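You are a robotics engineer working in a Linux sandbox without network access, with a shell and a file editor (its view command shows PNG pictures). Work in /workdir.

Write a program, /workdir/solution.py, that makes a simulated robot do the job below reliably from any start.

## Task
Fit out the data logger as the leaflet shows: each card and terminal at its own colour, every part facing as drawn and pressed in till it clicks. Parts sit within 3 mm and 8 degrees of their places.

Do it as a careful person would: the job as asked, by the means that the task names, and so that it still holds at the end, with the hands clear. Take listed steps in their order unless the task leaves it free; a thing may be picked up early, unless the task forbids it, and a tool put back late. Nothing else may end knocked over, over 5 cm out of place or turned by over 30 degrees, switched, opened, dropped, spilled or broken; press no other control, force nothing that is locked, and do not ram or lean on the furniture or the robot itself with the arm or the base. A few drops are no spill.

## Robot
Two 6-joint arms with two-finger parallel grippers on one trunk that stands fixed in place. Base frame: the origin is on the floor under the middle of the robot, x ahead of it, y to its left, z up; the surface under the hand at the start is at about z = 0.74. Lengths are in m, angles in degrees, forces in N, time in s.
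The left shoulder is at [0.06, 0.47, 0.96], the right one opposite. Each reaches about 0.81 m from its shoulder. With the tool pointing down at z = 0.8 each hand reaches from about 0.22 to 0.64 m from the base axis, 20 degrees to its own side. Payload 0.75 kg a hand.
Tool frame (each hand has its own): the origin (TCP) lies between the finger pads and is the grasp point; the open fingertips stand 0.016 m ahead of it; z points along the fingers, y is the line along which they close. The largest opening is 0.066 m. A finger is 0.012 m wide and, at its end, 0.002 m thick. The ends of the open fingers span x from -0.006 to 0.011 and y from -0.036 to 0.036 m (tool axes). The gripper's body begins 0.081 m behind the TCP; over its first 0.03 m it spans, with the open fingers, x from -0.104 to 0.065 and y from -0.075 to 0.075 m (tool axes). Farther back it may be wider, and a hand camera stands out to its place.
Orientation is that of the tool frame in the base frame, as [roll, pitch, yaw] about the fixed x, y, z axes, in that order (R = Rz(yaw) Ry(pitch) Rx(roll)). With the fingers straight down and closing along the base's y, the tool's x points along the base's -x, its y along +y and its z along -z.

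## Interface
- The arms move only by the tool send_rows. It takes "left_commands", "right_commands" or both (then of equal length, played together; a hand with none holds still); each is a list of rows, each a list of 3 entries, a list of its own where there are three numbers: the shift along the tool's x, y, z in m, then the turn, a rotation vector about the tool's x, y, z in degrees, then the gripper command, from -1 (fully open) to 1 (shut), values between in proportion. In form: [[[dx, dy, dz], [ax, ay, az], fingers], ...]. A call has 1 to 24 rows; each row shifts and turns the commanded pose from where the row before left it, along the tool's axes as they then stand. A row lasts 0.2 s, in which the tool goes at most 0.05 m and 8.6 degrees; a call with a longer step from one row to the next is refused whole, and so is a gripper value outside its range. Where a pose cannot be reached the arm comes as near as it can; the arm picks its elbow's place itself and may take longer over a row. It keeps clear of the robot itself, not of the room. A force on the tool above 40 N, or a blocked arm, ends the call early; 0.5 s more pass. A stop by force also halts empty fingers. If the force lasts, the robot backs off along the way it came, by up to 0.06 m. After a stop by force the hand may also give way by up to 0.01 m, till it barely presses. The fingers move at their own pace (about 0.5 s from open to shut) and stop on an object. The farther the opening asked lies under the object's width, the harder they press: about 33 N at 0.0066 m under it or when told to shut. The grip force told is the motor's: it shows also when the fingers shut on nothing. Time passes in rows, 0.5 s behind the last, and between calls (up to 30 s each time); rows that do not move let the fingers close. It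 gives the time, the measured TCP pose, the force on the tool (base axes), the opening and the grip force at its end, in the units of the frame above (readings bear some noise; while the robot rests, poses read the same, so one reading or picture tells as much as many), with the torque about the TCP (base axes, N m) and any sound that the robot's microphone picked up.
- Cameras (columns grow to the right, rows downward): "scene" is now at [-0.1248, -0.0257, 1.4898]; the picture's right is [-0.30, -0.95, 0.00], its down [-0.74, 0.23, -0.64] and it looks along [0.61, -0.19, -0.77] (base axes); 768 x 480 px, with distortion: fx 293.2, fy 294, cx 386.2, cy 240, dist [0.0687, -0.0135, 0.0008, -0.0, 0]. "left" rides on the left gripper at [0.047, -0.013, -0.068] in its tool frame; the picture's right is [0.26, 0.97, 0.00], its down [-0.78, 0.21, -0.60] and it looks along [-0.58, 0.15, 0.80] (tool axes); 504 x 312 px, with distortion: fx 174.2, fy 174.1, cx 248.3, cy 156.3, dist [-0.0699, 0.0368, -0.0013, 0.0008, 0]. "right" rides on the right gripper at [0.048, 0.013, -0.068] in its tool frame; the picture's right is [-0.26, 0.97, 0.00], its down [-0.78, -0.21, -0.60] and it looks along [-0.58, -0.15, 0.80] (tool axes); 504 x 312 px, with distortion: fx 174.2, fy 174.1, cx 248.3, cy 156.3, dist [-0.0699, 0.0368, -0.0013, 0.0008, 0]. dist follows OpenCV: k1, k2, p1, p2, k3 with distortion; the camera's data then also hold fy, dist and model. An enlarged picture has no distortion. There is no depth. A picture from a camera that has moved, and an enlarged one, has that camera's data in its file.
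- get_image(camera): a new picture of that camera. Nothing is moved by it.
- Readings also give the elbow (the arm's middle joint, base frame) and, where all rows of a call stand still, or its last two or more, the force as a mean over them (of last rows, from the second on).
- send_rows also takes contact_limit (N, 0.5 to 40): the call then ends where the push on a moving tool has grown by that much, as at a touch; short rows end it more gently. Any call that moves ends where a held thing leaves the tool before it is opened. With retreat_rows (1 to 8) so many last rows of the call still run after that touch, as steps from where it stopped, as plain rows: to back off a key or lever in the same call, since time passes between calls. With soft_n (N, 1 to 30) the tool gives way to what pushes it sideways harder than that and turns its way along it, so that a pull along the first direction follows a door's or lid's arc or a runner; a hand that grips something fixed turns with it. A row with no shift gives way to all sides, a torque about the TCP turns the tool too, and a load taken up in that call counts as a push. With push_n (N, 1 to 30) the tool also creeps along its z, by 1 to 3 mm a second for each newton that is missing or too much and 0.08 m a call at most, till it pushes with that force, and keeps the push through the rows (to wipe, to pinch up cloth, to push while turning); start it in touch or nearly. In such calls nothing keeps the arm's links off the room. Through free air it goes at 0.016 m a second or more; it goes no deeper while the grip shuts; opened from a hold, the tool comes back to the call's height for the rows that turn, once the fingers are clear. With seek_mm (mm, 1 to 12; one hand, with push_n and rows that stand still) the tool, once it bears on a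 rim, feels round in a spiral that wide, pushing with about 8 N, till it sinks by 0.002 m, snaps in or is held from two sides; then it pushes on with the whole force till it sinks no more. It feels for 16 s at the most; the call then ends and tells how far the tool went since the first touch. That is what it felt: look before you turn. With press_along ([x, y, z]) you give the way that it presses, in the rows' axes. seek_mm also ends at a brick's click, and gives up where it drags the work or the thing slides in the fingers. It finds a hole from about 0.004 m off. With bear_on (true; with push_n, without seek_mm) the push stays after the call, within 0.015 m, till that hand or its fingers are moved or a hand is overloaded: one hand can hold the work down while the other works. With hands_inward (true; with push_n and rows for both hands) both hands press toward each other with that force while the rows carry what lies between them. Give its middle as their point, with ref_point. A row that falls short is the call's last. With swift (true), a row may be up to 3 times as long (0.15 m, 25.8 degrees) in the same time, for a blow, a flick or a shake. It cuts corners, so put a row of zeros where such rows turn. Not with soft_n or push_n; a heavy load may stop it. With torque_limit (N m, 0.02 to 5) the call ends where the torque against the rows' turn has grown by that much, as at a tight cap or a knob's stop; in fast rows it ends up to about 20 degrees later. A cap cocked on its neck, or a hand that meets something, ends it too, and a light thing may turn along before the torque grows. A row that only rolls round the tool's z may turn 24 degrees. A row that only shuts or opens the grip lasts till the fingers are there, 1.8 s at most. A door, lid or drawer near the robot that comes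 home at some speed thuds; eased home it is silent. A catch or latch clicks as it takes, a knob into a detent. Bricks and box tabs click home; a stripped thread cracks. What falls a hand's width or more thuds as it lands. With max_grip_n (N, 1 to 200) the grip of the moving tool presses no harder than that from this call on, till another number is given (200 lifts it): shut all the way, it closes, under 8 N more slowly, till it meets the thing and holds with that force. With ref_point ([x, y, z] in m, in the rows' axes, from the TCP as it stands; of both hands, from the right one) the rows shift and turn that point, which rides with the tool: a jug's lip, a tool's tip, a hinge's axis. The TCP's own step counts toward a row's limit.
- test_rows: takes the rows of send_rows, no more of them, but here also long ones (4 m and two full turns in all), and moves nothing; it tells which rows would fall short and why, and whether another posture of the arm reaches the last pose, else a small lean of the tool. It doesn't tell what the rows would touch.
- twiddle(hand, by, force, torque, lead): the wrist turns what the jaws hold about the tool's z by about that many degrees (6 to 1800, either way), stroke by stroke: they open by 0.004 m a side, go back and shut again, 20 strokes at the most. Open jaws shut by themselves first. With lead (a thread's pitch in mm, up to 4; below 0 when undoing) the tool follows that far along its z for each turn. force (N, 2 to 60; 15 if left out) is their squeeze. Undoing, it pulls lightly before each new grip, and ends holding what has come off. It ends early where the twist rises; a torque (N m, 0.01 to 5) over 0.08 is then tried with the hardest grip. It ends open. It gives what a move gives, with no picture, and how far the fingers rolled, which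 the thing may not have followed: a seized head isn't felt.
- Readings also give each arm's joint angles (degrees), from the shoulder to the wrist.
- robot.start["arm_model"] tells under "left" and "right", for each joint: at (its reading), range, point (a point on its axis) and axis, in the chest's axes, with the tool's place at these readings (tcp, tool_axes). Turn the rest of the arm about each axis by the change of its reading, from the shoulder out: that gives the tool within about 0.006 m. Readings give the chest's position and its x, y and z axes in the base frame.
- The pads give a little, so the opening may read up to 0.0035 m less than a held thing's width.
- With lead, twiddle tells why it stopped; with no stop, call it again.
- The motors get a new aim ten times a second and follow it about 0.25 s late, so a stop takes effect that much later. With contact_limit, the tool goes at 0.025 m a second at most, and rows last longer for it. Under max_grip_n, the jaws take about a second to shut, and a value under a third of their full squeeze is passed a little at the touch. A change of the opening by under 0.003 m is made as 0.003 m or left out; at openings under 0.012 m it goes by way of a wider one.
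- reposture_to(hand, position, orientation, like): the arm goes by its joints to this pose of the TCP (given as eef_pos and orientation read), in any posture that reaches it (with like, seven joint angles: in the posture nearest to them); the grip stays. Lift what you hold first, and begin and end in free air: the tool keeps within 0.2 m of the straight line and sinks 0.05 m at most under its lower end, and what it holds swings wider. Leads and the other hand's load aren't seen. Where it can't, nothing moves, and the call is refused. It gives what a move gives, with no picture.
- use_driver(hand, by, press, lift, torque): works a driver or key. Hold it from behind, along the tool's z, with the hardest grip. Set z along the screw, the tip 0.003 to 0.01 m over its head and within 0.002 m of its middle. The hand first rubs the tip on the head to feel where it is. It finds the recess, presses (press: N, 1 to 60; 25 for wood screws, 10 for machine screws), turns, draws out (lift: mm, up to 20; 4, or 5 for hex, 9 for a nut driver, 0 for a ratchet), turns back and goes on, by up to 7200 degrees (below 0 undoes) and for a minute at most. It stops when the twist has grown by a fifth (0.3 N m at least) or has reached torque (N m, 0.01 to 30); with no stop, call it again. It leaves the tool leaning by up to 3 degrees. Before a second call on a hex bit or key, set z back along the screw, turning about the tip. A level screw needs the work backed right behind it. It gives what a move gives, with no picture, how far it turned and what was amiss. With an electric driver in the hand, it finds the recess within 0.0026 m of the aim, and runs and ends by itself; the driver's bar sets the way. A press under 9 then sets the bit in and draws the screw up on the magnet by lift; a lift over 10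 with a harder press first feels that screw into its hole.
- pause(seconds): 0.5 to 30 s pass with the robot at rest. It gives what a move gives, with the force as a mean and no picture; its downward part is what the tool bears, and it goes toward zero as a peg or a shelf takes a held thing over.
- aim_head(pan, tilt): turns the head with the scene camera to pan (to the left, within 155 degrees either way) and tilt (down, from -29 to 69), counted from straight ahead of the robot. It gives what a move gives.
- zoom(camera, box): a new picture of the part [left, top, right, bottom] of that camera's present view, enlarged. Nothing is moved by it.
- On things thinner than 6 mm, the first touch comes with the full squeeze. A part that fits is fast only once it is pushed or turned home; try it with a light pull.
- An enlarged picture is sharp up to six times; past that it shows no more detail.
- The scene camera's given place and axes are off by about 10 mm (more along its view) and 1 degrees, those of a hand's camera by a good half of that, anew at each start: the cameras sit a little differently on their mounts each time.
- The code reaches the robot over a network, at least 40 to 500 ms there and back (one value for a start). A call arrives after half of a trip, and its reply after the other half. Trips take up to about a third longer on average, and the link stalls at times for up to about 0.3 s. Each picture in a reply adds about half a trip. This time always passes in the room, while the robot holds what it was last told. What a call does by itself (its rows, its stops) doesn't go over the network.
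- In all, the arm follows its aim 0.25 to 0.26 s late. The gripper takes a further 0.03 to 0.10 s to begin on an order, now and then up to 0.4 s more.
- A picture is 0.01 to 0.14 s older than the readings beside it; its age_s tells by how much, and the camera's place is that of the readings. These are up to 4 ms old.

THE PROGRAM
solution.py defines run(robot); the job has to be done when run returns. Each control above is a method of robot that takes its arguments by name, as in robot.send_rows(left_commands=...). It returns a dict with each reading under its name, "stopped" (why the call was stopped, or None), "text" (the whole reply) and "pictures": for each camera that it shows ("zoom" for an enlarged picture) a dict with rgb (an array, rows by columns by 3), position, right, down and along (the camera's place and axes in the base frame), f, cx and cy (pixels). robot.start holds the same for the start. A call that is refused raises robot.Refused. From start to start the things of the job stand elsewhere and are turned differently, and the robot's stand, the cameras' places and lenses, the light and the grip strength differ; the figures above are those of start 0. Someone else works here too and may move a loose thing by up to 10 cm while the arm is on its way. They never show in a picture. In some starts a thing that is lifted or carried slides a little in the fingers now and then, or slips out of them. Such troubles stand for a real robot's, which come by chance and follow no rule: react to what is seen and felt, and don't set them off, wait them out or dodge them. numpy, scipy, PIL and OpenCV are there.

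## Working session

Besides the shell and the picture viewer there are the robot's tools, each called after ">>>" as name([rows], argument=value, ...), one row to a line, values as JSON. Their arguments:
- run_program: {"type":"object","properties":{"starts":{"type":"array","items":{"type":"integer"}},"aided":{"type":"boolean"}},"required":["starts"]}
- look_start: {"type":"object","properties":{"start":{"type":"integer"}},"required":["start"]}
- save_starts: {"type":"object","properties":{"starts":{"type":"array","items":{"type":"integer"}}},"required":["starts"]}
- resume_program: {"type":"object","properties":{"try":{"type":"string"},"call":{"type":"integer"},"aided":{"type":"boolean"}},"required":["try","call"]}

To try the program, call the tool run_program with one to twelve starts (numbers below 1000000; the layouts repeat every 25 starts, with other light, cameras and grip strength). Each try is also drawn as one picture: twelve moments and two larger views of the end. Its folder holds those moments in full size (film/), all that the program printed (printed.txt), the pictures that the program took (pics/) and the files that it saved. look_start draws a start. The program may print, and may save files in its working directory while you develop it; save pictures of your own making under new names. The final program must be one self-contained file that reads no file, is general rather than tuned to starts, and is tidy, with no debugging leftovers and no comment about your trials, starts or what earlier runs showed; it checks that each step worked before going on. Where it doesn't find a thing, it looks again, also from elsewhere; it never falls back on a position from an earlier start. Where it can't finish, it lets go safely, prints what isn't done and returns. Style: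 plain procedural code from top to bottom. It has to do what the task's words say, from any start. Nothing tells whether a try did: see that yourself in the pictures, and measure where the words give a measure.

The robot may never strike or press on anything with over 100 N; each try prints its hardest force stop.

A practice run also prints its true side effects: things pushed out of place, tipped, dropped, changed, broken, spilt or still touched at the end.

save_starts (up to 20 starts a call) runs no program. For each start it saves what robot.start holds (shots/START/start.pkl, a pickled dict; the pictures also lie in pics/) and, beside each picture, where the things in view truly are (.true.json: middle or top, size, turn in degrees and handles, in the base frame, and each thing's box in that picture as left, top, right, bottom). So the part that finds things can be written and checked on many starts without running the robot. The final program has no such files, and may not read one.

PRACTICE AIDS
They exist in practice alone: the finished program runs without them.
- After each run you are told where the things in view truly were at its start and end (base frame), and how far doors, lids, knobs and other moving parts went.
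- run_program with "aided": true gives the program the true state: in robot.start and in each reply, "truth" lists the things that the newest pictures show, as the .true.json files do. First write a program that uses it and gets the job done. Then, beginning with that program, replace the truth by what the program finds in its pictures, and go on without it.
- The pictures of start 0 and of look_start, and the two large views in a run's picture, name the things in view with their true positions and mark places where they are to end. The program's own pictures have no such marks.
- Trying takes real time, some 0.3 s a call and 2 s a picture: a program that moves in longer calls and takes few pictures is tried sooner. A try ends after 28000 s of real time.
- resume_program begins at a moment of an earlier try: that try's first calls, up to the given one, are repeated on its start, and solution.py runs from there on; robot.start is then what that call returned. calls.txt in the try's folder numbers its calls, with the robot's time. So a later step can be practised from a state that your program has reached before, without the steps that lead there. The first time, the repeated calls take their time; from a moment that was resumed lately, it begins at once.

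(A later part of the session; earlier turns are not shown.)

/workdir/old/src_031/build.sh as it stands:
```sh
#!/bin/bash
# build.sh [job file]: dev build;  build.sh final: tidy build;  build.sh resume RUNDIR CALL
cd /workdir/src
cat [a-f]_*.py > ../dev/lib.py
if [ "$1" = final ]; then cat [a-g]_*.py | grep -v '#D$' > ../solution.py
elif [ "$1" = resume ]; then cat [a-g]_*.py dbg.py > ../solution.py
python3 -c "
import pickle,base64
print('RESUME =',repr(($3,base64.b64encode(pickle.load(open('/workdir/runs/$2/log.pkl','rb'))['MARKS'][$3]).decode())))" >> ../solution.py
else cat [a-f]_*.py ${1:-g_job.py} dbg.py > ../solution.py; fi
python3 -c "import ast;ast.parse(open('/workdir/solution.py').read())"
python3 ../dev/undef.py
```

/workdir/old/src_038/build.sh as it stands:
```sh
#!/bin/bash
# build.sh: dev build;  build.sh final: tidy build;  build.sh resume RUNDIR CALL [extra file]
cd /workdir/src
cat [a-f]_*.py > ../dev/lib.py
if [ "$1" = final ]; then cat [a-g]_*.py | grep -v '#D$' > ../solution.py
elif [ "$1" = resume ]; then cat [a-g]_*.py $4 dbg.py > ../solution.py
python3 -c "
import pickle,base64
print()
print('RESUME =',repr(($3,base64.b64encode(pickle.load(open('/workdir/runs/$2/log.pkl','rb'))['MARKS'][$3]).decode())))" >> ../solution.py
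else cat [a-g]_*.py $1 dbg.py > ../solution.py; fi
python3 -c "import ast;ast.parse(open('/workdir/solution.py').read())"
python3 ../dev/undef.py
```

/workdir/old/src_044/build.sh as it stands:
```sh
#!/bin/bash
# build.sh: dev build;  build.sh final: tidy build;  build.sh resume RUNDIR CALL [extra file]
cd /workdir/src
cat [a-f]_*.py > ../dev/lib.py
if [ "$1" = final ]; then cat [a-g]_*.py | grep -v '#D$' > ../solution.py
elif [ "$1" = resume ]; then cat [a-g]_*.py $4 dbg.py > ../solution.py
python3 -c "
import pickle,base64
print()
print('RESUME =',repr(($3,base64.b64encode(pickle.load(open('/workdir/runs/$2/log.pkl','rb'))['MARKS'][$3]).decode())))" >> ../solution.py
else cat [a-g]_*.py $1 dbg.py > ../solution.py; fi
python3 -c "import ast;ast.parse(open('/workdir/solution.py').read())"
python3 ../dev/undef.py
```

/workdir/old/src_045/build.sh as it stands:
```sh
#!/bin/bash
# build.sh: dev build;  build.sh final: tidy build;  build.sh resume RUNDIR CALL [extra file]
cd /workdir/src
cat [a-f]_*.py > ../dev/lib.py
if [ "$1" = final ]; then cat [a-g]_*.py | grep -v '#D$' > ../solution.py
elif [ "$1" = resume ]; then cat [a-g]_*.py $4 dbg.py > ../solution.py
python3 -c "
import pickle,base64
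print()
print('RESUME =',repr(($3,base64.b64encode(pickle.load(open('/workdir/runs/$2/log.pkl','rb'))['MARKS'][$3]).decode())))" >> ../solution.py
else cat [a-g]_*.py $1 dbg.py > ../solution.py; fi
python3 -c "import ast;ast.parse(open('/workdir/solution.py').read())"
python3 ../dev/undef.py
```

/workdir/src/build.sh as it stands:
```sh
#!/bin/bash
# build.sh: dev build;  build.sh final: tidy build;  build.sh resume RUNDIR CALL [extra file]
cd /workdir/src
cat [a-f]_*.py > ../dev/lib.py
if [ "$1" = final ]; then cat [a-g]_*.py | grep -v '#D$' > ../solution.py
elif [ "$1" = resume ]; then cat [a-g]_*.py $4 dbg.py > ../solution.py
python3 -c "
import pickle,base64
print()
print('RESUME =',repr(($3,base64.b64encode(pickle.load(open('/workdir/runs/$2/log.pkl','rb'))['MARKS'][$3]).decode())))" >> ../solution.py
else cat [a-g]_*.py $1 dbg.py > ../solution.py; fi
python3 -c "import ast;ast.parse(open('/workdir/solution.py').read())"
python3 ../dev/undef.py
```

```bash
cd /workdir; grep -vE "^    (sink|feel|slide|swing)|scores" runs/049_start55/printed.txt | cut -c1-170 | head -90
```

```text
-- call 511 cpu 1
  found card retainer 0.78 [ 745.3 -237.9  745.5] [   0.    1. -179.] False inf
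  drag? cost inf
  drag 2.3 [ 761. -290.  750.] [-103.  -39.    0.] [ 0.77  0.   -0.64]
  travel right [ 16.  64.  48. -32.  24.  44.] lift [ 0.  0. -5.  0.] short 0.0
 [25]  seen [-1.6 -2.  -3.  -0.8  0.1  0. ] [0.83] 0.78
    tow 20.0 [-14.   -2.3   0.7] [9.6 3.4 3.3]
    tow 30.0 [-23.4  -4.1   1.1] [9.  2.8 3.8]
    tow 40.0 [-32.5  -6.    1.5] [8.4 3.6 3.3]
    tow 50.0 [-41.5  -8.4   1.8] [8.1 3.9 4. ]
    tow 60.0 [-51.  -11.3   2.3] [9.  3.  4.2]
    tow 70.0 [-60.2 -14.2   1.9] [6.9 3.6 3.7]
    tow 80.0 [-68.9 -17.2   2.1] [6.4 1.4 4.7]
    tow 90.0 [-78.9 -20.3   2.1] [8.7 2.5 4.3]
    tow 100.0 [-87.5 -23.    2.3] [8.6 3.2 4.5]
    tow 110.0 [-93.8 -35.3   4.5] [11.6  0.9  4.2]
    tow 120.0 [-102.8  -43.2   -0.5] [16.   0.9 -0.4]
  glid 30 [ 1.3 -0.3 32.4] [ 0.  -0.2 -0.2] 92.0
  travel right [ -5. -19. 115.   3.  84.  -4.] lift [-11.   0.   0.   0.] short 0.0
-- call 551 cpu 29
  found card retainer 0.76 [ 663.9 -259.3  746.5] [ 1. -0. -6.] False inf
  drag? cost inf
  drag 3.3 [ 657. -325.  750.] [ -5. -50.   0.] [ 0.35 -0.35 -0.87]
  travel right [  21.   58.   51.  -28.   62. -101.] lift [ 0.  0. -5.  0.] short 0.0
 [51]  seen [ 0.3 -2.   0.3  0.1  0.1 -1. ] [0.92] 0.82
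    tow 20.0 [-1.7 -0.2 -0.8] [8.8 6.6 6.5]
    tow 30.0 [-2.3 -1.5 -0.8] [8.9 8.4 6.1]
    tow 40.0 [-4.2 -9.5 -0.8] [10.3  7.8  5.5]
    tow 50.0 [ -5.7 -17.8  -0.8] [7.  7.4 7.3]
    tow 60.0 [ -6.5 -30.   -1. ] [7.3 8.  7.9]
    tow 70.0 [ -6.8 -38.6  -1. ] [6.6 7.2 7.1]
    tow 80.0 [ -7.4 -50.1  -1.1] [7.4 7.4 6.6]
  glid 30 [-0.1  0.4 29.9] [ 0.1 -0.1 -0.1] 66.0
  travel right [ -5. -19. 115.   3.  84.  -4.] lift [-11.   0.   0.   0.] short 0.0
-- call 591 cpu 56
  found card retainer 0.77 [ 671.6 -311.3  745.6] [ -0.  -0. 163.] False inf
  drag? cost 4.0
  plan card retainer 15.7 4.0 (0, -10) [330. -60. 740.]
    right tips [ 0. 40.  5.] closing [1. 0. 0.] along [ 0.  0. -1.] [-0. -0. -1.] x up -0.01
  hidden [0.  0.  0.5] [False False False]
  travel right [ 11.  60.  41.  -2.  70. -60.] lift [  0.   0. -11.   8.] short 0.0
 [75]  seen [-2.2 -4.1 -4.6 -1.8 -0.5 -0.5] [0.87] 0.73
  at grip [-0.1  0.2  0.8] [-0.3  1.4 -0.3]
  gripped 12.8 of 14
  glid 30 [-0.3 -0.4 27.1] [-0.1  0.3 -0.2] 39.0
 [76]  held [-1.1  0.1 -0.1  0.  -0.2 -0.2] 0.75
 [77] [78]  held [-1.5 -0.1  0.9  0.4 -0.7 -0.3] 0.79
  travel right [ 52.  35.  91.   3.  55. -37.] lift [  0.   0. -32.   0.] short 0.0
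 [79]  held [-0.1  0.   0.   0.   0.   0.1] 0.79
 [80]  held [-0.1 -0.   0.3  0.6 -0.1  0.1] 0.8
  misfit [ 1.6 29.2] [ 0.  -0.2  0.3]
  down [ 0.6 -1.7] [-1.4 -2.4  9. ]
  glid 35 [ 0.8 -0.3 35.9] [ 0.2 -0.2 -0.1] 92.0
  travel right [ -5. -19. 115.   3.  84.  -4.] lift [0. 0. 0. 0.] short 0.0
-- call 637 cpu 84
  found card retainer 0.8 [329.1 -62.3 745.4] [  1.  -0. 180.] False inf
  drag? cost 0.0
  plan card retainer 6.3 2.5 (0, 0) home
    right tips [ 0. 40.  5.] closing [-1.  0.  0.] along [-0.    0.75 -0.67] [-0.01  0.74 -0.67] x up 0.75
  hidden [0.  0.  0.5] [False False False]
  travel right [ 35.  28. 123.  99.  37.  40.] lift [0. 0. 0. 0.] short 0.0
 [84]  seen [-4.5  2.7 -2.3 -0.1  0.6  1.1] [0.88] 0.83
  at grip [ 0.1 -0.3 -1.1] [ 0.1 -0.1  0.3]
  gripped 12.8 of 14
  glid 30 [ 2.4  1.3 32.8] [ 0.1 -0.5  0.2] 121.0
 [85]  held [ 0.7 -0.   0.6  0.  -0.1  0. ] 0.75
 [86] [87]  held [ 1.3 -0.   0.5  0.3  1.   0.5] 0.86
  travel right [24. 58. 42. 51. 65. 99.] lift [-5.  0. -5.  0.] short 0.0
 [88]  bearings right [-2.2 -2.7 -6.1 -1.  -0.1  0.3] 0.58 prior [3.5 3.5 5.4 0.9 1.3 1. ]
  chassis alone [ 0.1 -0.2  0.5 -0.2  0.1 -0. ]
 [89]  held [ 0.1  0.   0.1  0.1  0.1 -0. ] 0.8
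 [90]  held [ 0.2 -0.  -0.1  0.4 -0.2  0.2] 0.84
  misfit [ 4.  43.2] [ 0.9 -0.1  0. ]
 [91]  bearings right [-0.1  0.3 -0.2  0.  -0.1  0.1] 0.62 prior [0.9 0.8 1.2 0.3 0.3 0.3]
 [92]  held [ 0.   0.   0.  -0.   0.2  0.1] 0.83
 [93]  held [ 0.2  0.1 -0.1  0.1  0.8  0.3] 0.85
  misfit [ 2.1 13.5] [-0.3  0.7  0.2]
 [94]  bearings right [ 0.2  0.5 -0.2 -0.  -0.1  0.2] 0.62 prior [0.8 0.7 1.  0.3 0.3 0.3]
 [95]  held [ 0.1 -0.  -0.  -0.   0.2  0. ] 0.85
 [96]  held [ 0.3  0.  -0.3  0.1  0.3  0.1] 0.87
  misfit [0.7 3.5] [ 0.3 -0.1 -0.2]
  sunk to [1.2 1.7] [-1.4 -2.   5.8]
  heard snap
  slid -1.0 of -9.7 effort 4.7 [-3.6 -2.2  5.6] [-0.7 -0.5]
  glid 35 [ 1.  -0.6 33.6] [-0.2  0.  -0.1] 43.0
  travel right [ -5. -19. 115.   2.  85.  -4.] lift [-5.  0.  0.  0.] short 0.0
                                                                                                                                                                          
cpu 88 pictures 35 calls 699 not done ['radio module', 'two way terminal', 'three way terminal', 'four way terminal']
```

```bash
cd /workdir/src; cat a_shapes.py c_vision.py
```

```text
"""Fits out the data logger: four cards, the retainer, the radio and three terminals.

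Every thing is known by its shape and is found by laying that shape's edges on the cameras' pictures. A planner
chooses the hand and the grip, and sets a part down on the way where no single grip serves. Lengths are in mm,
angles in degrees, poses are 4 x 4 matrices in the base frame.
"""
from itertools import product

import cv2
import numpy as np
from numpy.linalg import inv, norm
from scipy.spatial import cKDTree
from scipy.spatial.transform import Rotation

RANDOM = np.random.default_rng(0)


# ---------------------------------------------------------------- poses

def pose(R=np.eye(3), p=(0, 0, 0)):
    T = np.tile(np.eye(4), np.shape(R)[:-2] + (1, 1))
    T[..., :3, :3] = R
    T[..., :3, 3] = p
    return T


def shift(x=0.0, y=0.0, z=0.0):
    return pose(p=(x, y, z))


def spin(axis, angle):
    """A turn, or many, about one coordinate axis."""
    a = np.radians(angle)
    i, j = (axis + 1) % 3, (axis + 2) % 3
    T = np.tile(np.eye(4), np.shape(a) + (1, 1))
    T[..., i, i] = T[..., j, j] = np.cos(a)
    T[..., j, i], T[..., i, j] = np.sin(a), -np.sin(a)
    return T


def turn_of(T):
    return Rotation.from_matrix(T[..., :3, :3]).as_rotvec(degrees=True)


def nudged(T, x, pivot):
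    """T shifted by x[:3] and turned by x[3:] about the pivot, for one x or many."""
    R = Rotation.from_rotvec(x[..., 3:], degrees=True).as_matrix()
    return pose(R, pivot + x[..., :3] - R @ pivot) @ T


def apply(T, P):
    P = np.asarray(P, float)
    moved_points = P @ np.swapaxes(T[..., :3, :3], -1, -2)
    return moved_points + (T[..., None, :3, 3] if T.ndim > 2 and P.ndim > 1 else T[..., :3, 3])


def unit(v):
    return v / np.maximum(norm(v, axis=-1, keepdims=True), 1e-12)


def first_of(row):
    return row[0]


def doubt(sizes, axes=np.eye(4)):
    """The covariance of a shift and a turn that are uncertain by these sizes along the given axes."""
    R = np.kron(np.eye(2), axes[:3, :3])
    return R @ np.diag(np.square(sizes)) @ R.T


# ---------------------------------------------------------------- shapes

def ring(x0, x1, y0, y1, z, r=0.0):
    """A rectangle at height z, anticlockwise, with corners of radius r."""
    if r == 0:
        return np.array([[x1, y1, z], [x0, y1, z], [x0, y0, z], [x1, y0, z]], float)
    corners = [(x1 - r, y1 - r), (x0 + r, y1 - r), (x0 + r, y0 + r), (x1 - r, y0 + r)]
    return np.array([[x + r * np.cos(a), y + r * np.sin(a), z] for k, (x, y) in enumerate(corners)
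                     for a in np.radians(90 * k + np.arange(0, 91, 30))])


def circle(x, y, z, r):
    a = np.radians(np.arange(0, 360, 22.5))
    return np.c_[x + r * np.cos(a), y + r * np.sin(a), np.full(len(a), z)]


def loft(*rings):
    """A convex solid through rings of equally many corners, given from the bottom up."""
    V = np.array(rings, float)
    W = np.roll(V, -1, 1)
    side = unit(np.cross(W[1:] - V[:-1], V[1:] - W[:-1]))
    caps = unit(np.cross(V, W).sum(1)[[0, -1]]) * [[-1], [1]]
    n = V.shape[1]
    around = np.concatenate([np.tile(caps[0], (1, n, 1)), side, np.tile(caps[1], (1, n, 1))])
    edges = np.concatenate([np.stack([V, W, around[:-1], around[1:]], 2).reshape(-1, 4, 3),
                            np.stack([V[:-1], V[1:], np.roll(side, 1, 1), side], 2).reshape(-1, 4, 3)])
    normals = np.r_[side.reshape(-1, 3), caps]
    corners = V.reshape(-1, 3)
    return dict(edges=edges, sharp=(edges[:, 2] * edges[:, 3]).sum(1) < 0.8, corners=corners,
                planes=np.c_[normals, -(normals @ corners.T).max(1)])


def box(x0, x1, y0, y1, z0, z1, r=0.0):
    return loft(ring(x0, x1, y0, y1, z0, r), ring(x0, x1, y0, y1, z1, r))


def rod(x, y, r, z0, z1):
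    return loft(circle(x, y, z0, r), circle(x, y, z1, r))


def pebble(x0, x1, y0, y1, z0, z1, r):
    """A box with all its edges rounded."""
    steps = [(r - r * np.sin(a), r - r * np.cos(a)) for a in np.radians([10, 37, 63, 90])]
    levels = [(z0 + dz, e) for e, dz in steps] + [(z1 - dz, e) for e, dz in steps[::-1]]
    return loft(*[ring(x0 + e, x1 - e, y0 + e, y1 - e, z, r - e) for z, e in levels])


def line(points, normal=(0, 0, 1)):
    """A line through the points that is seen from the side of the normal and hides nothing."""
    V = np.array(points, float)
    n = np.tile(normal, (len(V) - 1, 1))
    return dict(edges=np.stack([V[:-1], V[1:], n, n], 1), sharp=np.ones(len(n), bool), corners=V, planes=None)


def mark(outline):
    """An outline drawn on a top face. Its short normal keeps it out of grazing views."""
    return line(np.r_[outline, outline[:1]], (0, 0, 0.1))


def moved(shapes, T):
    out = []
    for s in shapes:
        edges = s['edges'] @ T[:3, :3].T
        edges[:, :2] += T[:3, 3]
        planes = None if s['planes'] is None else s['planes'] @ inv(T)
        out.append(dict(s, edges=edges, corners=apply(T, s['corners']), planes=planes))
    return out


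def wall(x0, x1, y0, y1, z0, z1, cut_x, cut_y):
    """A box whose top is bevelled at x1 and at y0."""
    return loft(ring(x0, x1, y0, y1, z0), ring(x0, x1, y0, y1, z1 - cut_x - cut_y),
                ring(x0, x1 - cut_x, y0 + cut_y, y1, z1))


def pocket(x, y, hx, hy, thick, z0, z1, lead, cheek=None):
    """Walls with a lead-in round an opening of half sizes hx, hy; with cheek, the long sides are only stubs."""
    spans = [(-hx, hx)] if cheek is None else [(-hx, cheek - hx), (hx - cheek, hx)]
    walls = [wall(-hx - thick, -hx, -hy - thick, hy + thick, z0, z1, lead, 0)]
    walls += [wall(a, b, hy, hy + thick, z0, z1, 0, lead) for a, b in spans]
    return moved(walls + moved(walls, spin(2, 180)), shift(x, y))


# ---------------------------------------------------------------- laying shapes on pictures

def camera_pose(picture):
    axes = np.c_[picture['right'], picture['down'], picture['along']]
    return pose(Rotation.from_matrix(axes).as_matrix(), np.array(picture['position']) * 1000)


def tone_of(rgb):
    return cv2.GaussianBlur(np.log(rgb.astype(np.float32) + 25), (0, 0), 0.8)


def tint_of(rgb):
    tone = np.log(cv2.GaussianBlur(rgb, (0, 0), 1).astype(np.float32) + 8)
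    return tone[..., [0, 2]] - tone[..., 1:2]


def flow_of(tone, grain):
    """The edges at each pixel as a vector at twice their angle, of length near 1 where they are clear."""
    dx, dy = cv2.Sobel(tone, cv2.CV_32F, 1, 0) / 4, cv2.Sobel(tone, cv2.CV_32F, 0, 1) / 4
    xx, xy, yy = (dx * dx).sum(2), (dx * dy).sum(2), (dy * dy).sum(2)
    return (np.dstack([xx - yy, 2 * xy]) / (xx + yy + grain ** 2)[..., None]).astype(np.float32)


def make_view(camera, picture, T, cover=()):
    """An enlarged picture, taken from T with the shapes of cover in the way, made ready for finding edges."""
    rgb = np.ascontiguousarray(picture['rgb'])
    tone = tone_of(rgb)
    grain = 2.0 * np.median(norm(tone[2:] - tone[:-2], axis=2)) + 0.01
    return dict(camera=camera, rgb=rgb, tone=tone, grain=grain, flow=flow_of(tone, 2 * grain), T=T, cover=list(cover),
                f=float(picture['f']), c=np.array([picture['cx'], picture['cy']], float))


def project(view, P):
    Q = apply(inv(view['T']), P)
    return Q[..., :2] / np.maximum(Q[..., 2:], 1e-3) * view['f'] + view['c']


def inside(view, uv, margin=4):
    height, width = view['rgb'].shape[:2]
    return (uv > margin).all(-1) & (uv < [width - 1 - margin, height - 1 - margin]).all(-1)


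def sample(image, uv):
    flat = uv.astype(np.float32).reshape(-1, uv.shape[-2], 2)
    out = cv2.remap(image, flat, None, cv2.INTER_LINEAR, borderMode=cv2.BORDER_REPLICATE)
    return out.reshape(uv.shape[:-1] + image.shape[2:])


def hidden(P, eye, shapes):
    """Which of the points P lie behind or in one of the solids, seen from the eye."""
    out = np.zeros(len(P), bool)
    ray = P - eye
    length = norm(ray, axis=1)
    for s in shapes:
        if s['planes'] is None:
            continue
        low, high = s['corners'].min(0), s['corners'].max(0)
        middle = (low + high) / 2 - eye
        along = np.clip(ray @ middle / length ** 2, 0, 1)
        near = np.flatnonzero(~out & (norm(along[:, None] * ray - middle, axis=1) < norm(high - low) / 2))
        if len(near):
            a = s['planes'][:, :3] @ eye + s['planes'][:, 3] + 0.01
            b = ray[near] @ s['planes'][:, :3].T
            t = -a / np.where(np.abs(b) < 1e-9, 1e-9, b)
            out[near] = np.where(b <= -1e-9, t, 0).max(1).clip(0) < np.where(b > -1e-9, t, 1).min(1).clip(None, 1)
    return out


def edge_points(shapes, T, view, gap=5.0):
    """Points about gap pixels apart on the edges that the view shows of the shapes at T; their pixels and normals."""
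    edges = np.concatenate([s['edges'] for s in shapes])
    sharp = np.concatenate([s['sharp'] for s in shapes])
    eye = apply(inv(T), view['T'][:3, 3])
    facing = (unit(eye - edges[:, 0])[:, None] * edges[:, 2:]).sum(2)
    index = np.flatnonzero(np.where(sharp, facing.max(1) > 0.03, facing[:, 0] * facing[:, 1] < 0))
    a, b = edges[index, 0], edges[index, 1]
    steps = norm(np.cross(b - a, unit(a + b - 2 * eye)), axis=1) * view['f'] / norm((a + b) / 2 - eye, axis=1) / gap
    marks = np.arange(0.5, steps.sum())
    k = np.searchsorted(np.cumsum(steps), marks)
    part = (np.cumsum(steps)[k] - marks) / steps[k]
    P, way = a[k] + (b - a)[k] * part[:, None], unit(b - a)[k]
    uv = project(view, apply(T, P))
    keep = np.flatnonzero(inside(view, uv))
    lifted = P[keep] + 0.3 * unit(eye - P[keep])
    keep = keep[~hidden(lifted, eye, shapes) & ~hidden(apply(T, lifted), view['T'][:3, 3], view['cover'])]
    tangent = unit(project(view, apply(T, P[keep] + 0.1 * way[keep])) - uv[keep])
    view['last'] = index[k][keep], part[keep]  #D
    return P[keep], uv[keep], tangent[:, ::-1] * [1, -1]


def find_edges(view, uv, normal, reach):
    """For each point the offsets along its normal of the steps in colour near it, and how clear they are."""
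    offsets = np.arange(-reach - 2, reach + 2.1, 1.0)
    across = uv[:, None] + offsets[:, None] * normal[:, None]
    along = normal[:, None, ::-1] * [1, -1]
    profile = sum(sample(view['tone'], across + k * along) for k in (-2, -1, 0, 1, 2)) / 5
    slope = norm(profile[:, 2:] - profile[:, :-2], axis=2)
    a, b, c = slope[:, :-2], slope[:, 1:-1], slope[:, 2:]
    peak = (b >= a) & (b > c)
    place = offsets[2:-2] + np.where(peak, 0.5 * (c - a) / np.maximum(2 * b - a - c, 1e-6), 0)
    clear = peak * b ** 3 / (b ** 3 + view['grain'] ** 3)
    return place, clear * (0.5 + 0.5 * b / (b + 4 * view['grain']))


def fit(shapes, T, views, spread, pivot, x, reaches=(6, 3)):
    """Refines the nudge x of T till the shapes' edges lie on those of the views.

    Gives the nudge, the share of the edges that were found, and the information matrix."""
    prior = inv(spread)
    score, H = 0.0, prior
    for reach in reaches:
        sets = [(view, *edge_points(shapes, nudged(T, x, pivot), view)) for view in views]
        sets = [(view, P, uv, normal, *find_edges(view, uv, normal, reach)) for view, P, uv, normal in sets
                if len(P) > 8]
        if not sets:
            return x, 0.0, prior
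        for blur in np.geomspace(reach / 2, max(0.8, reach / 6), 6):
            H, g, hits = prior.copy(), -prior @ x, []
            for view, P, first, normal, place, clear in sets:
                X = apply(nudged(T, x, pivot), P)
                uv = project(view, X)
                gaps = place - ((uv - first) * normal).sum(1)[:, None]
                pulls = clear * np.exp(-0.5 * (gaps / blur) ** 2)
                total = pulls.sum(1)
                gap, weight = (pulls * gaps).sum(1) / (total + 1e-9), total / (total + 0.15) / (3 * blur ** 2)
                depth = (X - view['T'][:3, 3]) @ view['T'][:3, 2]
                d = np.c_[normal * view['f'], -((uv - view['c']) * normal).sum(1)] @ view['T'][:3, :3].T
                J = np.c_[d, np.radians(np.cross(X - pivot - x[:3], d))] / depth[:, None]
                H += J.T @ (J * weight[:, None])
                g += J.T @ (gap * weight)
                hits.append(pulls.max(1))
            x = x + np.linalg.solve(H, g)
            score = np.concatenate(hits).mean()
    return x, score, H


def edge_hits(view, uv, normal):
    """How well the view shows an edge at each of these pixels."""
    place, clear = find_edges(view, uv, normal, 2)
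    return (clear * np.exp(-0.5 * place ** 2)).max(1)


def evidence(shapes, T, view):
    """How many more of the shapes' edge points the view shows than it lacks, roughly."""
    _, uv, normal = edge_points(shapes, T, view, 2.0)
    return (edge_hits(view, uv, normal) - 0.3).sum() if len(uv) > 7 else 0.0


def agreement(shapes, T, view):
    """How well a close view shows the shapes at T, by those edges that it would not show without them.

    The edges of their main direction count for no more than the rest."""
    _, uv, normal = edge_points(shapes, T, view, 2.0)
    shown = len(uv) / (len(edge_points(shapes, T, dict(view, cover=[]), 2.0)[0]) + 1)
    fresh = view['known'].query(np.c_[uv, 2 * doubled(normal)])[0] > 2.2
    if fresh.sum() < 25:
        return 0.0
    hits, ways = edge_hits(view, uv[fresh], normal[fresh]), doubled(normal[fresh])
    alike = ways @ ways.T > 0.7
    main = alike[alike.sum(1).argmax()]
    return np.sqrt(hits[main].sum() * hits[~main].sum() / (main.sum() + 2) / ((~main).sum() + 2)) * min(0.4 + shown, 1)


def doubled(normal):
    """Directions in the form of a view's flow, in which opposite ones are the same."""
    return np.c_[normal[:, 0] ** 2 - normal[:, 1] ** 2, 2 * normal[:, 0] * normal[:, 1]].astype(np.float32)


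def locate(shapes, T, views, spread, pivot, count=4000):
    """Searches the poses near T, within the covariance spread about the pivot, for the one that the views show."""
    sets = []
    for view in views:
        P, uv, normal = edge_points(shapes, T, view, 3.0)
        chosen = RANDOM.permutation(len(P))[:160]
        if len(P) > 8:
            sets.append((view, P[chosen], doubled(normal[chosen])))
    if not sets:
        return dict(T=T, x=np.zeros(6), score=0.0, merit=0.0, H=inv(spread))
    root = np.linalg.cholesky(spread)
    view, P, _ = sets[0]
    trial = project(view, apply(nudged(T, RANDOM.normal(size=(50, 6)) @ root.T, pivot), P))
    scatter = np.median(norm(trial - np.median(trial, 0), axis=2))
    best = np.zeros((1, 6))
    for size, keep in ((1.3, 60), (0.4, 30), (0.15, count)):
        Z = best[RANDOM.integers(len(best), size=count)] + size * RANDOM.normal(size=(count, 6))
        poses, blur = nudged(T, Z @ root.T, pivot), float(np.clip(size * scatter / 6, 1.2, 8))
        merit = sum((sample(cv2.GaussianBlur(view['flow'], (0, 0), blur), project(view, apply(poses, P))) * way)
                    .sum(2).mean(1) for view, P, way in sets)
        best = Z[np.argsort(-merit * np.exp(-0.004 * (Z ** 2).sum(1)))[:keep]]
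    pixels = project(sets[0][0], apply(nudged(T, best[:400] @ root.T, pivot), sets[0][1]))
    fresh, results = np.ones(len(pixels), bool), [fit(shapes, T, views, spread, pivot, np.zeros(6))]
    while fresh.any() and len(results) < 4:
        k = fresh.argmax()
        fresh &= norm(pixels - pixels[k], axis=2).mean(1) > 3
        results.append(fit(shapes, T, views, spread, pivot, root @ best[k]))
    merit, x, score, H = max(((r[1] - 0.002 * r[0] @ inv(spread) @ r[0], *r) for r in results), key=first_of)
    return dict(T=nudged(T, x, pivot), x=x, score=score, merit=merit, H=H)
```

```bash
cd /workdir/src; cat e_see.py e_seek.py
```

```text
# ---------------------------------------------------------------- looking

LENSES = {}
GREYS = {}


def zoom(robot, camera, T, point, times):
    """An enlarged picture round the point, from the camera that is at T."""
    lens = LENSES[camera]
    Q = apply(inv(T), point)
    xy = Q[:2] / max(Q[2], 1e-3)
    r2 = min(xy @ xy, 2.0)
    middle = xy * (1 + lens['dist'][0] * r2 + lens['dist'][1] * r2 ** 2) * lens['f'] + [lens['cx'], lens['cy']]
    size = np.array(lens['rgb'].shape[1::-1])
    half = size / times / 2
    middle = np.clip(middle, half, size - half)
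    return robot.zoom(camera=camera, box=np.r_[middle - half, middle + half].round().astype(int).tolist())['pictures']['zoom']


def hand_view(robot, hand, point, times):
    """A view of the point from the hand's camera, placed where that camera is believed to be."""
    arm = ARMS[hand]
    picture = zoom(robot, hand, tool_now(hand) @ arm['mount'], point, times)
    EXTRA.append((hand, CALLS[0], arm['read'], camera_pose(picture), arm['mount']))  #D
    return make_view(hand, picture, tool_now(hand) @ arm['mount'], moved(finger_shapes(arm['width']), tool_now(hand)))


def fit_mount(view, width):
    """Where the view was truly taken from, by the dark outline of the open fingers; after the score of that fit."""
    outline, eye, results = finger_outline(width), view['T'][:3, 3], []
    P, _, normal = edge_points(outline, np.eye(4), view, 8)
    shifts = np.mgrid[-20:21:2, -20:21:2, -20:21:2].reshape(3, -1).T
    uv, grey = project(view, P + shifts[:, None]), view['tone'].mean(2)
    for brighter in (0.5, 0.8, 1.2):
        dark = cv2.GaussianBlur(np.minimum(grey, np.percentile(grey, 15) + brighter), (0, 0), 2.5)
        best = shifts[(sample(dark, uv - 5 * normal) - sample(dark, uv + 5 * normal)).mean(1).argmax()]
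        x, score, _ = fit(outline, np.eye(4), [view], doubt([8] * 3 + [0.4] * 3), eye, np.r_[best, 0, 0, 0], (16, 8, 4))
        results.append((score, inv(nudged(np.eye(4), x, eye)) @ view['T']))
    print('  mount', view['camera'], (max(results, key=first_of)[1] - view['T'])[:3, 3].round(1), np.round([r[0] for r in results], 2))  #D
    return max(results, key=first_of)


def find_mount(robot, hand):
    """Finds where the hand's camera really sits. If the fingers do not stand out, it tries another background."""
    arm, results = ARMS[hand], []
    for roll in (0, -60, 60):
        jump(robot, hand, joints_for(hand, shift(310, 480 * SIDE[hand], 1030) @ leaning(0, 0, roll)))
        view = hand_view(robot, hand, apply(tool_now(hand), (2, 0, 5)), 1.7)
        results.append(fit_mount(dict(view, T=arm['mount'], cover=[]), arm['width']))
        if results[-1][0] > 0.85:
            break
    arm['mount'] = max(results, key=first_of)[1]


def scene_view(robot, point, times):
    picture = zoom(robot, 'scene', WORLD['scene'] @ WORLD['head'], point, times)
    return make_view('scene', picture, WORLD['scene'] @ camera_pose(picture))


def note_grey(view):
    """Notes the tint in which the view's camera shows the grey jig."""
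    P = apply(WORLD['chassis'], np.mgrid[-120:105:8, -290:290:8, 1:2].reshape(3, -1).T)
    uv = project(view, P[~hidden(P, view['T'][:3, 3], moved(standing_shapes(), WORLD['chassis']) + view['cover'])])
    if inside(view, uv).sum() > 50:
        GREYS[view['camera']] = np.median(sample(tint_of(view['rgb']), uv[None, inside(view, uv)])[0], 0)


def find_chassis(robot):
    """Finds the chassis with the scene camera, and that camera's error from the chassis' standing level."""
    shapes = FIXTURE + [s for y in RACK for s in moved(PARTS[0]['shapes'], shift(y=y))]
    for pan, tilt in ((-3, 48), (-20, 45), (15, 45)):
        robot.aim_head(pan=pan, tilt=tilt)
        WORLD['head'] = camera_pose(robot.get_image(camera='scene')['pictures']['scene'])
        T = shift(540, 0, TABLE + JIG) @ shift(y=700 * np.tan(np.radians(pan)))
        view = scene_view(robot, T[:3, 3], 2.0)
        T = locate(shapes, T, [view], doubt([45, 70, 8, 1, 1, 6]), T[:3, 3], 25000)['T']
        views = [scene_view(robot, apply(T, (0, y, 20)), 4.5) for y in (-110, 140)]
        found = locate(shapes, T, views, doubt([5, 5, 5, 1, 1, 1]), T[:3, 3])
        print('  chassis', found['T'][:3, 3].round(1), turn_of(found['T']).round(1), round(found['score'], 2))  #D
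        if found['score'] > 0.4:
            T, eye = found['T'], WORLD['head'][:3, 3]
            tilted = Rotation.align_vectors([[0, 0, 1]], [T[:3, 2]])[0].as_rotvec(degrees=True)
            level = nudged(np.eye(4), np.r_[0, 0, 0, 0.7 * tilted], eye)
            middle = apply(level, T[:3, 3])
            WORLD['chassis'] = shift(middle[0], middle[1], TABLE + JIG) @ spin(2, turn_of(T)[2])
            WORLD['scene'] = WORLD['chassis'] @ inv(T)
            note_grey(dict(view, T=WORLD['scene'] @ view['T']))
            return True
    return False


def track_chassis(robot):
    """Looks whether the jig, which stands loose, has been pushed aside, and takes along what is on it."""
    before = WORLD['chassis']
    middle = before[:3, 3]
    view = dict(scene_view(robot, middle + [0, 20, 20], 4), cover=loose_shapes())
    found = dict(T=before, score=0.0)
    for way, turn, count in ((4, 1, 3000), (35, 5, 25000), (4, 1, 3000)):
        if found['score'] < 0.45:
            found = locate(standing_shapes(), found['T'], [view], doubt([way, way, 0.1, 0.03, 0.03, turn]), middle, count)
    x = np.r_[(found['T'] - before)[:2, 3], 0, 0, 0, turn_of(found['T'] @ inv(before))[2]]
    if found['score'] > 0.35 and norm(x * [1, 1, 0, 0, 0, 3]) > 1.5:
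        print('  jig moved', x.round(1), round(found['score'], 2))  #D
        WORLD['chassis'] = nudged(before, x, middle)
        for part in PARTS:
            if part['T'] is not None and (np.abs(apply(inv(before), middle_of(part))[:2] + [8, 0]) < [120, 300]).all():
                part['T'] = nudged(part['T'], x, middle)
        for arm in ARMS.values():
            arm['doubt'][6:, 6:] += np.outer(x[:3], x[:3]) / max(norm(x[:3]) / 5, 1) ** 2


def take_bearings(robot, hand, point, but=None):
    """Corrects what is known of the arm's errors by where its camera sees the fixture round the point."""
    arm, view = ARMS[hand], hand_view(robot, hand, point, 1.6)
    cover = loose_shapes(but)
    if arm['held']:
        cover += moved(arm['held']['shapes'], tool_now(hand) @ arm['hold'])
    shapes, covered = standing_shapes(but), dict(view, cover=view['cover'] + cover)
    if len(edge_points(shapes, WORLD['chassis'], covered)[0]) < 250:
        return False
    known = arm['doubt']
    for pushed in (0, 8):
        arm['doubt'] = known + np.diag([0, 0, 0, 0, 0, 0, 1, 1, 0.1]) * pushed ** 2
        J, spread = tool_doubt(hand)
        found = locate(shapes, WORLD['chassis'], [covered], spread, tool_now(hand)[:3, 3],
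                       20000 if np.trace(spread) > 120 else 3000)
        print('  bearings', hand, found['x'].round(1), round(found['score'], 2), 'prior', np.sqrt(np.diag(spread)).round(1))  #D
        if found['score'] > 0.35:
            break
    else:
        arm['doubt'] = known
        return False
    if (np.abs(apply(inv(WORLD['chassis']), point)[:2]) < [68, 100]).all():  # the chassis has play in its jig
        shapes = [s for s in shapes if (np.abs(s['corners'][:, :2]) < [69, 101]).all()]
        x, _, H = fit(shapes, WORLD['chassis'], [covered], spread, tool_now(hand)[:3, 3], found['x'])
        if np.abs(x - found['x']).max() > 0.4: print('  chassis alone', (x - found['x']).round(1))  #D
        found.update(T=nudged(WORLD['chassis'], x, tool_now(hand)[:3, 3]), H=H)
    if hand not in GREYS:
        note_grey(dict(view, T=WORLD['chassis'] @ inv(found['T']) @ view['T']))
    true = WORLD['chassis'] @ inv(found['T']) @ tool_now(hand)
    gain = arm['doubt'] @ J.T @ inv(J @ arm['doubt'] @ J.T)
    for _ in range(3):
        now = tool_now(hand)
        arm['error'] = arm['error'] + gain @ np.r_[true[:3, 3] - now[:3, 3], turn_of(true @ inv(now))]
    arm['doubt'] = arm['doubt'] - gain @ (J @ arm['doubt'] @ J.T - inv(found['H']) * 4 - doubt([0.3] * 3 + [0.15] * 3)) @ gain.T
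    return True


def part_view(robot, camera, part, T):
    """A close view of the part at T, with the other things that may be in the way."""
    if camera == 'scene':
        view = scene_view(robot, middle_of(part, T), 6)
    else:
        eye = tool_now(camera) @ ARMS[camera]['mount']
        rays = unit(apply(inv(eye) @ T, part['corners']))
        middle = unit(rays.min(0) + rays.max(0))
        times = np.clip(0.75 * middle[2] ** 2 / (norm(rays - middle, axis=1).max() + 0.05), 1.2, 4)
        view = hand_view(robot, camera, apply(eye, 100 * middle), times)
    others = moved(standing_shapes(part) + PRINT, WORLD['chassis']) + loose_shapes(part)
    _, uv, normal = edge_points(others, np.eye(4), view, 1.5)
    return dict(view, cover=view['cover'] + others[1:], known=cKDTree(np.c_[uv, 2 * doubled(normal)]))


def see_held(robot, hand):
    """Finds how the part sits in the fingers, between which it may have slid and swung. Tells whether it was seen.

    A pose farther from the last one has to fit clearly better."""
    arm = ARMS[hand]
    part, view = arm['held'], part_view(robot, hand, arm['held'], tool_now(hand) @ arm['hold'])
    tool = tool_now(hand)
    found = dict(score=0.0, merit=0.0)
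    for play in (0.2, 1, 3):
        spread = doubt(np.minimum(play, [9, 1, 9, 1, 9, 1]) * [1.5, 0.6, 1.5, 1.5, 3, 1.5], tool)
        trial = locate(part['shapes'], tool @ arm['hold'], [view], spread, apply(tool, TIP), int(2500 * play))
        for _ in range(3):
            if norm(trial['x']) > 1.5:
                again = locate(part['shapes'], trial['T'], [view], doubt([1, 0.3, 1, 0.5, 2, 0.5], tool), apply(tool, TIP), 800)
                trial = again if again['score'] > trial['score'] - 0.01 else dict(trial, x=np.zeros(6))
        print('  held', np.r_[apply(inv(tool) @ trial['T'] @ inv(arm['hold']), TIP) - TIP, turn_of(inv(tool) @ trial['T'] @ inv(arm['hold']))].round(1), round(trial['score'], 2))  #D
        trial['merit'] = trial['score'] - 0.009 * max(apart(trial['T'], tool @ arm['hold']) - 4, 0)
        found = trial if trial['merit'] > found['merit'] + 0.03 else found
        if found['score'] > 0.6 and play >= 1:
            break
    if found['score'] > 0.4:
        arm['hold'] = inv(tool) @ found['T']
    return found['score'] > 0.4


# ---------------------------------------------------------------- finding loose parts

def likeness(view, part):
    """For each pixel of the view, how well it has the part's colour."""
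    tint = np.array(TINTS[part['name']])
    off = norm(tint_of(view['rgb']) - GREYS[view['camera']] - tint, axis=2) / (0.08 + 0.14 * norm(tint))
    return np.exp(-0.5 * off ** 2).astype(np.float32)


def inner_pixels(part, T, view, outline):
    """Pixels on the part's coloured body that lie well off its edges. The retainer's sides mirror the table."""
    corners = part['shapes'][0]['corners']
    points = RANDOM.uniform(corners.min(0) + 0.5, corners.max(0) - 0.5, (80, 3))
    if part is RETAINER:
        upright = np.abs(T[2, :3]).argmax()
        points[:, upright] = corners[(corners @ T[2, :3]).argmax(), upright]
    uv = project(view, apply(T, points))
    return uv[np.argsort(-norm(uv[:, None] - outline, axis=2).min(1))[:16]]


def explained(view, part):
    """Where a wide view shows the edges of known things, or something large that stands beside the jig."""
    chassis = WORLD['chassis']
    odd = (norm(tint_of(view['rgb']) - GREYS[view['camera']] - TINTS['table'], axis=2) > 0.2).astype(np.uint8)
    jig = project(view, apply(chassis, FIXTURE[0]['corners'])).clip(-9999, 9999)
    cv2.fillConvexPoly(odd, cv2.convexHull(jig.astype(np.int32)), 0)
    mask = cv2.dilate(cv2.morphologyEx(cv2.medianBlur(odd, 9), cv2.MORPH_OPEN, np.ones((45, 45))), np.ones((5, 5)))
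    shapes = moved(standing_shapes(part) + PRINT, chassis) + loose_shapes(part)
    columns, rows = edge_points(shapes, np.eye(4), dict(view, cover=[]), 2)[1].round().astype(int).T
    mask[rows, columns] = 1
    return cv2.dilate(mask, np.ones((5, 5)))


def value_at(view, image, points):
    """What the image, which matches the view, holds at each of the points; 0 outside it."""
    uv = project(view, points)
    seen = inside(view, uv, 10)
    columns, rows = (uv * seen[:, None]).astype(int).T
    return image[rows, columns] * seen


def tinted(view, part, points):
    """Which of the points the view shows near something of the part's colour."""
    return value_at(view, cv2.dilate(cv2.blur(likeness(view, part), (5, 5)), np.ones((21, 21))), points) > 0.4


def scan(part, view, lies):
    """Poses in which a wide view might show the part lying about in one of these ways, each with its merit."""
    flow = flow_of(tone_of(cv2.medianBlur(view['rgb'], 5)), 0.8 * view['grain'])
    like = likeness(view, part) * (1 - norm(flow, axis=2))
    if norm(TINTS[part['name']]) < 0.2:
        flow *= 1 - explained(view, part)[..., None]
    flow = cv2.GaussianBlur(flow, (0, 0), 1.0)
    x, y = np.mgrid[-305:235:2, -430:400:2].reshape(2, -1)
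    places = apply(WORLD['chassis'], np.c_[x, y, np.where((np.abs(x) < 68) & (np.abs(y) < 100), BOARD, -JIG / 2)])
    busy = value_at(view, cv2.blur(norm(flow, axis=2), (31, 31)), places + [0, 0, 8])
    places = places[tinted(view, part, places + [0, 0, 8]) & (busy > 0.08)]
    cells = places // [100 if view['camera'] == 'scene' else 40]
    gap = max(3, np.ptp(part['corners'], axis=0).max() / 18)
    found = []
    for cell in np.unique(cells, axis=0):
        here = places[(cells == cell).all(1)]
        moves = (project(view, here) - project(view, here.mean(0)))[:, None]
        for T in shift(*here.mean(0)) @ lies:
            _, uv, normal = edge_points(part['rough'], T, dict(view, cover=[]), gap)
            if len(uv) > 10:
                merit = (sample(flow, moves + uv) * doubled(normal)).sum(2).mean(1)
                merit *= sample(like, moves + inner_pixels(part, T, view, uv)).mean(1)
                found.append((merit.max(), shift(*here[merit.argmax()] - here.mean(0)) @ T))
    return found


def middle_of(part, T=None):
    return apply(part['T'] if T is None else T, part['middle'])


def turned(part, T, turn):
    """The pose T turned about the part's middle, along the part's own axes."""
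    return T @ shift(*part['middle']) @ turn @ shift(*-part['middle'])


def apart(A, B):
    """The angle between two poses."""
    return norm(turn_of(A @ inv(B)), axis=-1)


def rested(part, T, eye):
    """The pose T moved along the line of sight to where the part rests on what is under it."""
    ground = cv2.erode(np.minimum(height_map(part, []), TABLE + JIG + BOARD), np.ones((3, 3)))
    points = apply(T, np.r_[part['corners'], (part['corners'] + part['middle']) / 2])
    steps = np.arange(25, -25, -0.5)[:, None] * unit(middle_of(part, T) - eye)
    gaps = np.sort(above(ground, points + steps[:, None]), axis=1)[:, :3].mean(1)
    return shift(*steps[np.argmax(gaps > 0)]) @ T if gaps.max() > 0 else T


def weigh_twins(part, T, view):
    """Adds what the view says of the part's look-alike poses at T to its votes, and gives the likeliest of them."""
    if len(part['twins']) == 1:
        return T
    poses = T @ part['twins']
    part['votes'] += [(P, evidence(part['holes'], P, view)) for P in poses]
    tally = np.array([sum(value for voted, value in part['votes'] if apart(voted, P) < 35) for P in poses])
    first, second = np.argsort(-tally, kind='stable')[:2]
    part.update(margin=tally[first] - tally[second], rival=poses[second])
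    print('    twins', tally.round(1))  #D
    return poses[first]


def confirm(part, T, view):
    """How sure it is, by its edges and its colour, that a close view shows the part near T; and its pose there."""
    turn, middle = min(7, 250 / np.ptp(part['corners'], axis=0).max()), middle_of(part, T)
    level = locate(part['rough'], T, [view], doubt([3, 3, 3, 0.7, 0.7, turn]), middle, 1500)['T']
    tilted = locate(part['rough'], level, [view], doubt([2, 2, 2, 8, 8, turn]), middle, 2500)['T']
    score, T = max((agreement(part['rough'], level, view), level),
                   (agreement(part['rough'], tilted, view) - 0.04, tilted), key=first_of)
    if score <= 0:
        return 0.0, T
    if len(part['twins']) > 1 and score > 0.3:
        twin = max(T @ part['twins'], key=lambda P: evidence(part['holes'], P, view))
        twin = locate(part['shapes'], twin, [view], doubt([1, 1, 1, 3, 3, 3]), middle, 500)['T']
        score, T = max((score, T), (agreement(part['shapes'], twin, view), twin), key=first_of)
    outline = edge_points(part['rough'], T, dict(view, cover=[]), 3)[1]
    like = sample(likeness(view, part), inner_pixels(part, T, view, outline)[None]).mean()
    return score * min(0.3 + 2 * like, 1), T


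def seat_of(part, T):
    """The home or card place in which the part at T stands, fully or part way, if any."""
    places = WORLD['chassis'] @ np.array(part['homes'] + list(CARD_PLACES) * (part['name'] in SLOTS))
    offsets = (T - places)[:, :3, 3]
    near = (norm(offsets[:, :2], axis=1) < 7) & (offsets[:, 2] > -6) & (offsets[:, 2] < part['depth'] + 5)
    near &= apart(places, T) < 14
    return places[near.argmax()] if near.any() else None


def candidates(part, views, lies):
    """The few different poses that the wide views suggest most."""
    found = sorted((pair for view in views for pair in scan(part, view, lies)), key=first_of, reverse=True)
    chosen = []
    for merit, T in found[:400]:
        close = [U for U in chosen if norm(middle_of(part, T) - middle_of(part, U)) < 20]
        if len(chosen) < 14 and merit > 0.4 * found[0][0] and len(close) < 6 \
                and all(apart(T @ part['twins'], U).min() > 25 for U in close):
            chosen.append(T)
    return chosen


def best_of(robot, camera, part, guesses):
    """Looks closely at each guess. Gives the best score, with its pose and its view."""
    views, results = [], [(0.0, None, None)]
    for T in guesses:
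        middle = middle_of(part, T)
        view = next((view for point, view in views if norm(point - middle) < (60 if camera == 'scene' else 20)), None)
        if view is None:
            if max(results, key=first_of)[0] > 0.62:
                continue
            view = part_view(robot, camera, part, T)
            views.append((middle, view))
        results.append((*confirm(part, T, view), view))
    if len(results) > 1: print('  scores', part['name'], np.round([r[0] for r in results[1:]], 2))  #D
    return max(results, key=first_of)


def wide_views(robot):
    return [scene_view(robot, apply(WORLD['chassis'], (-65, y, 0)), 900 / LENSES['scene']['f']) for y in (-190, 170)]


def find(robot, part, views=None):
    """Finds the part: where it was last known, else in a card's place, else lying flat, else lying anyhow.

    It looks with the camera of the wide views, if such are given. Tells whether it found the part."""
    camera, size = views[0]['camera'] if views else 'scene', np.ptp(part['corners'], axis=0).max()
    best = best_of(robot, camera, part, [] if part['T'] is None else [part['T']])
    for stage, enough in enumerate((0.52, 0.52, 0.56 * (norm(TINTS[part['name']]) > 0.2))):
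        if best[0] >= enough or best[0] > 0.45 and seat_of(part, best[1]) is not None:
            break
        views = views or wide_views(robot)
        if stage == 0:
            places = WORLD['chassis'] @ CARD_PLACES[:8 * (part['name'] in SLOTS)]
            guesses = [T for view in views for T in places[tinted(view, part, apply(places, (-20, 0, 68)))]]
        elif stage == 1:
            period = 180 if len(part['twins']) > 1 or len(part['homes']) > 1 else 360
            turns = spin(2, np.arange(0, period, min(12, 400 / size)))
            guesses = candidates(part, views, np.concatenate([turns @ rest for rest in part['rests']]))
        else:
            lies = [spin(2, RANDOM.uniform(0, 360)) @ resting(part['shapes'], part['middle'], up)
                    for up in RANDOM.normal(size=(1000, 3))]
            guesses = candidates(part, views, np.array(lies))
        score, T, view = best_of(robot, camera, part, guesses)
        for turn in (spin(2, 180), spin(1, 90)):
            if score > 0.3 and stage > 0:
                score, T = max((score, T), confirm(part, turned(part, T, turn), view), key=first_of)
        if score > best[0] + 0.03:
            best, part['votes'] = (score, T, view), []
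    score, T, view = best
    if score < 0.4:
        part.update(T=None, lodged=False, votes=[])
        return False
    T = weigh_twins(part, T, view)
    part['lodged'] = seat_of(part, T) is not None
    part['T'] = T if part['lodged'] else rested(part, T, view['T'][:3, 3])
    print('  found', part['name'], round(score, 2), middle_of(part).round(1), turn_of(part['T']).round(), part['lodged'], round(part['margin'], 1))  #D
    return True


def see_loose(robot, hand, part):
    """Where the hand's camera shows the part, by that arm's reckoning; None if it isn't about where it was."""
    middle = middle_of(part)
    take_bearings(robot, hand, middle, part)
    view = part_view(robot, hand, part, part['T'])
    turn = min(4, 200 / np.ptp(part['corners'], axis=0).max())
    spread = doubt([2, 2, 2, 3, 3, turn]) + np.pad(tool_doubt(hand)[1][:3, :3], (0, 3))
    results = [locate(part['shapes'], part['T'], [view], spread, middle, 6000)]
    if len(part['twins']) > 1 and not part['lodged'] and (part['margin'] < 6 or results[0]['merit'] < 0.65):
        rolls = turned(part, part['T'], np.array([np.eye(4), spin(0, 90), spin(1, 90), spin(2, 90)]))
        results += [locate(part['rough'], T, [view], spread, middle, 6000) for T in rolls]
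    found = results[np.argmax([r['merit'] - 0.04 * (k > 1) for k, r in enumerate(results)])]
    print('  seen', found['x'].round(1), np.round([r['merit'] for r in results], 2), round(agreement(part['rough'], found['T'], view), 2))  #D
    if found['merit'] < 0.42 or agreement(part['rough'], found['T'], view) < 0.25:
        return None
    T = weigh_twins(part, found['T'], view)
    if len(part['twins']) > 1:
        T = locate(part['shapes'], T, [view], doubt([2, 2, 2, 2, 2, 2]), middle_of(part, T), 1500)['T']
    part['T'] = shift(*middle - middle_of(part, T)) @ T
    return T
```

```bash
cd /workdir/src; for f in [a-g]_*.py; do grep -v '#D$' $f | awk -v f=$f 'length>120 {print f": "length": "$0}'; done; ./build.sh final; wc ../solution.py; grep -n "print(" ../solution.py
```

```text
b_things.py: 128:         holes += [mark(circle(1, place, 23, 2.65))] + moved([mark(ring(10.8, 14.1, place - 1.5, place + 1.5, 6))], spin(1, -90))
d_arms.py: 121:     """How far the points that ride with the tool are off their plumb lines at T at worst, and how high the lowest is."""
d_arms.py: 122:     """Lowers the points that ride with the tool to their places at T, or till it bears. Gives the height that is left."""
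e_see.py: 126:     return robot.zoom(camera=camera, box=np.r_[middle - half, middle + half].round().astype(int).tolist())['pictures']['zoom']
e_see.py: 122:             found = locate(standing_shapes(), found['T'], [view], doubt([way, way, 0.1, 0.03, 0.03, turn]), middle, count)
e_see.py: 128:     arm['doubt'] = arm['doubt'] - gain @ (J @ arm['doubt'] @ J.T - inv(found['H']) * 4 - doubt([0.3] * 3 + [0.15] * 3)) @ gain.T
e_see.py: 128:                 again = locate(part['shapes'], trial['T'], [view], doubt([1, 0.3, 1, 0.5, 2, 0.5], tool), apply(tool, TIP), 800)
f_plan.py: 126:                 + [(x, y, z) for x in (-40, -56, -72, -88, -104) for y in (-24, -8, 8, 24) for z in (max(x - 50, -100), -135)]
f_plan.py: 122:     total = onward + np.r_[[start[0] + (np.inf if early else 0)] * homes, np.tile(start.min(0), (len(places) - homes, 1))]
g_job.py: 123:         WORLD['clicks'] += is_home(part, seat) and planned[2, 3] < seat[2, 3] + 2.5  # it is fast, though nothing was heard
unused globals ['make_card', 'make_terminal']
 1840 12588 90942 ../solution.py
1830:        print('The robot refused a call:', refusal)
1840:    print('Not done: ' + ', '.join(left) if left else 'All parts have clicked into their places.')
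```

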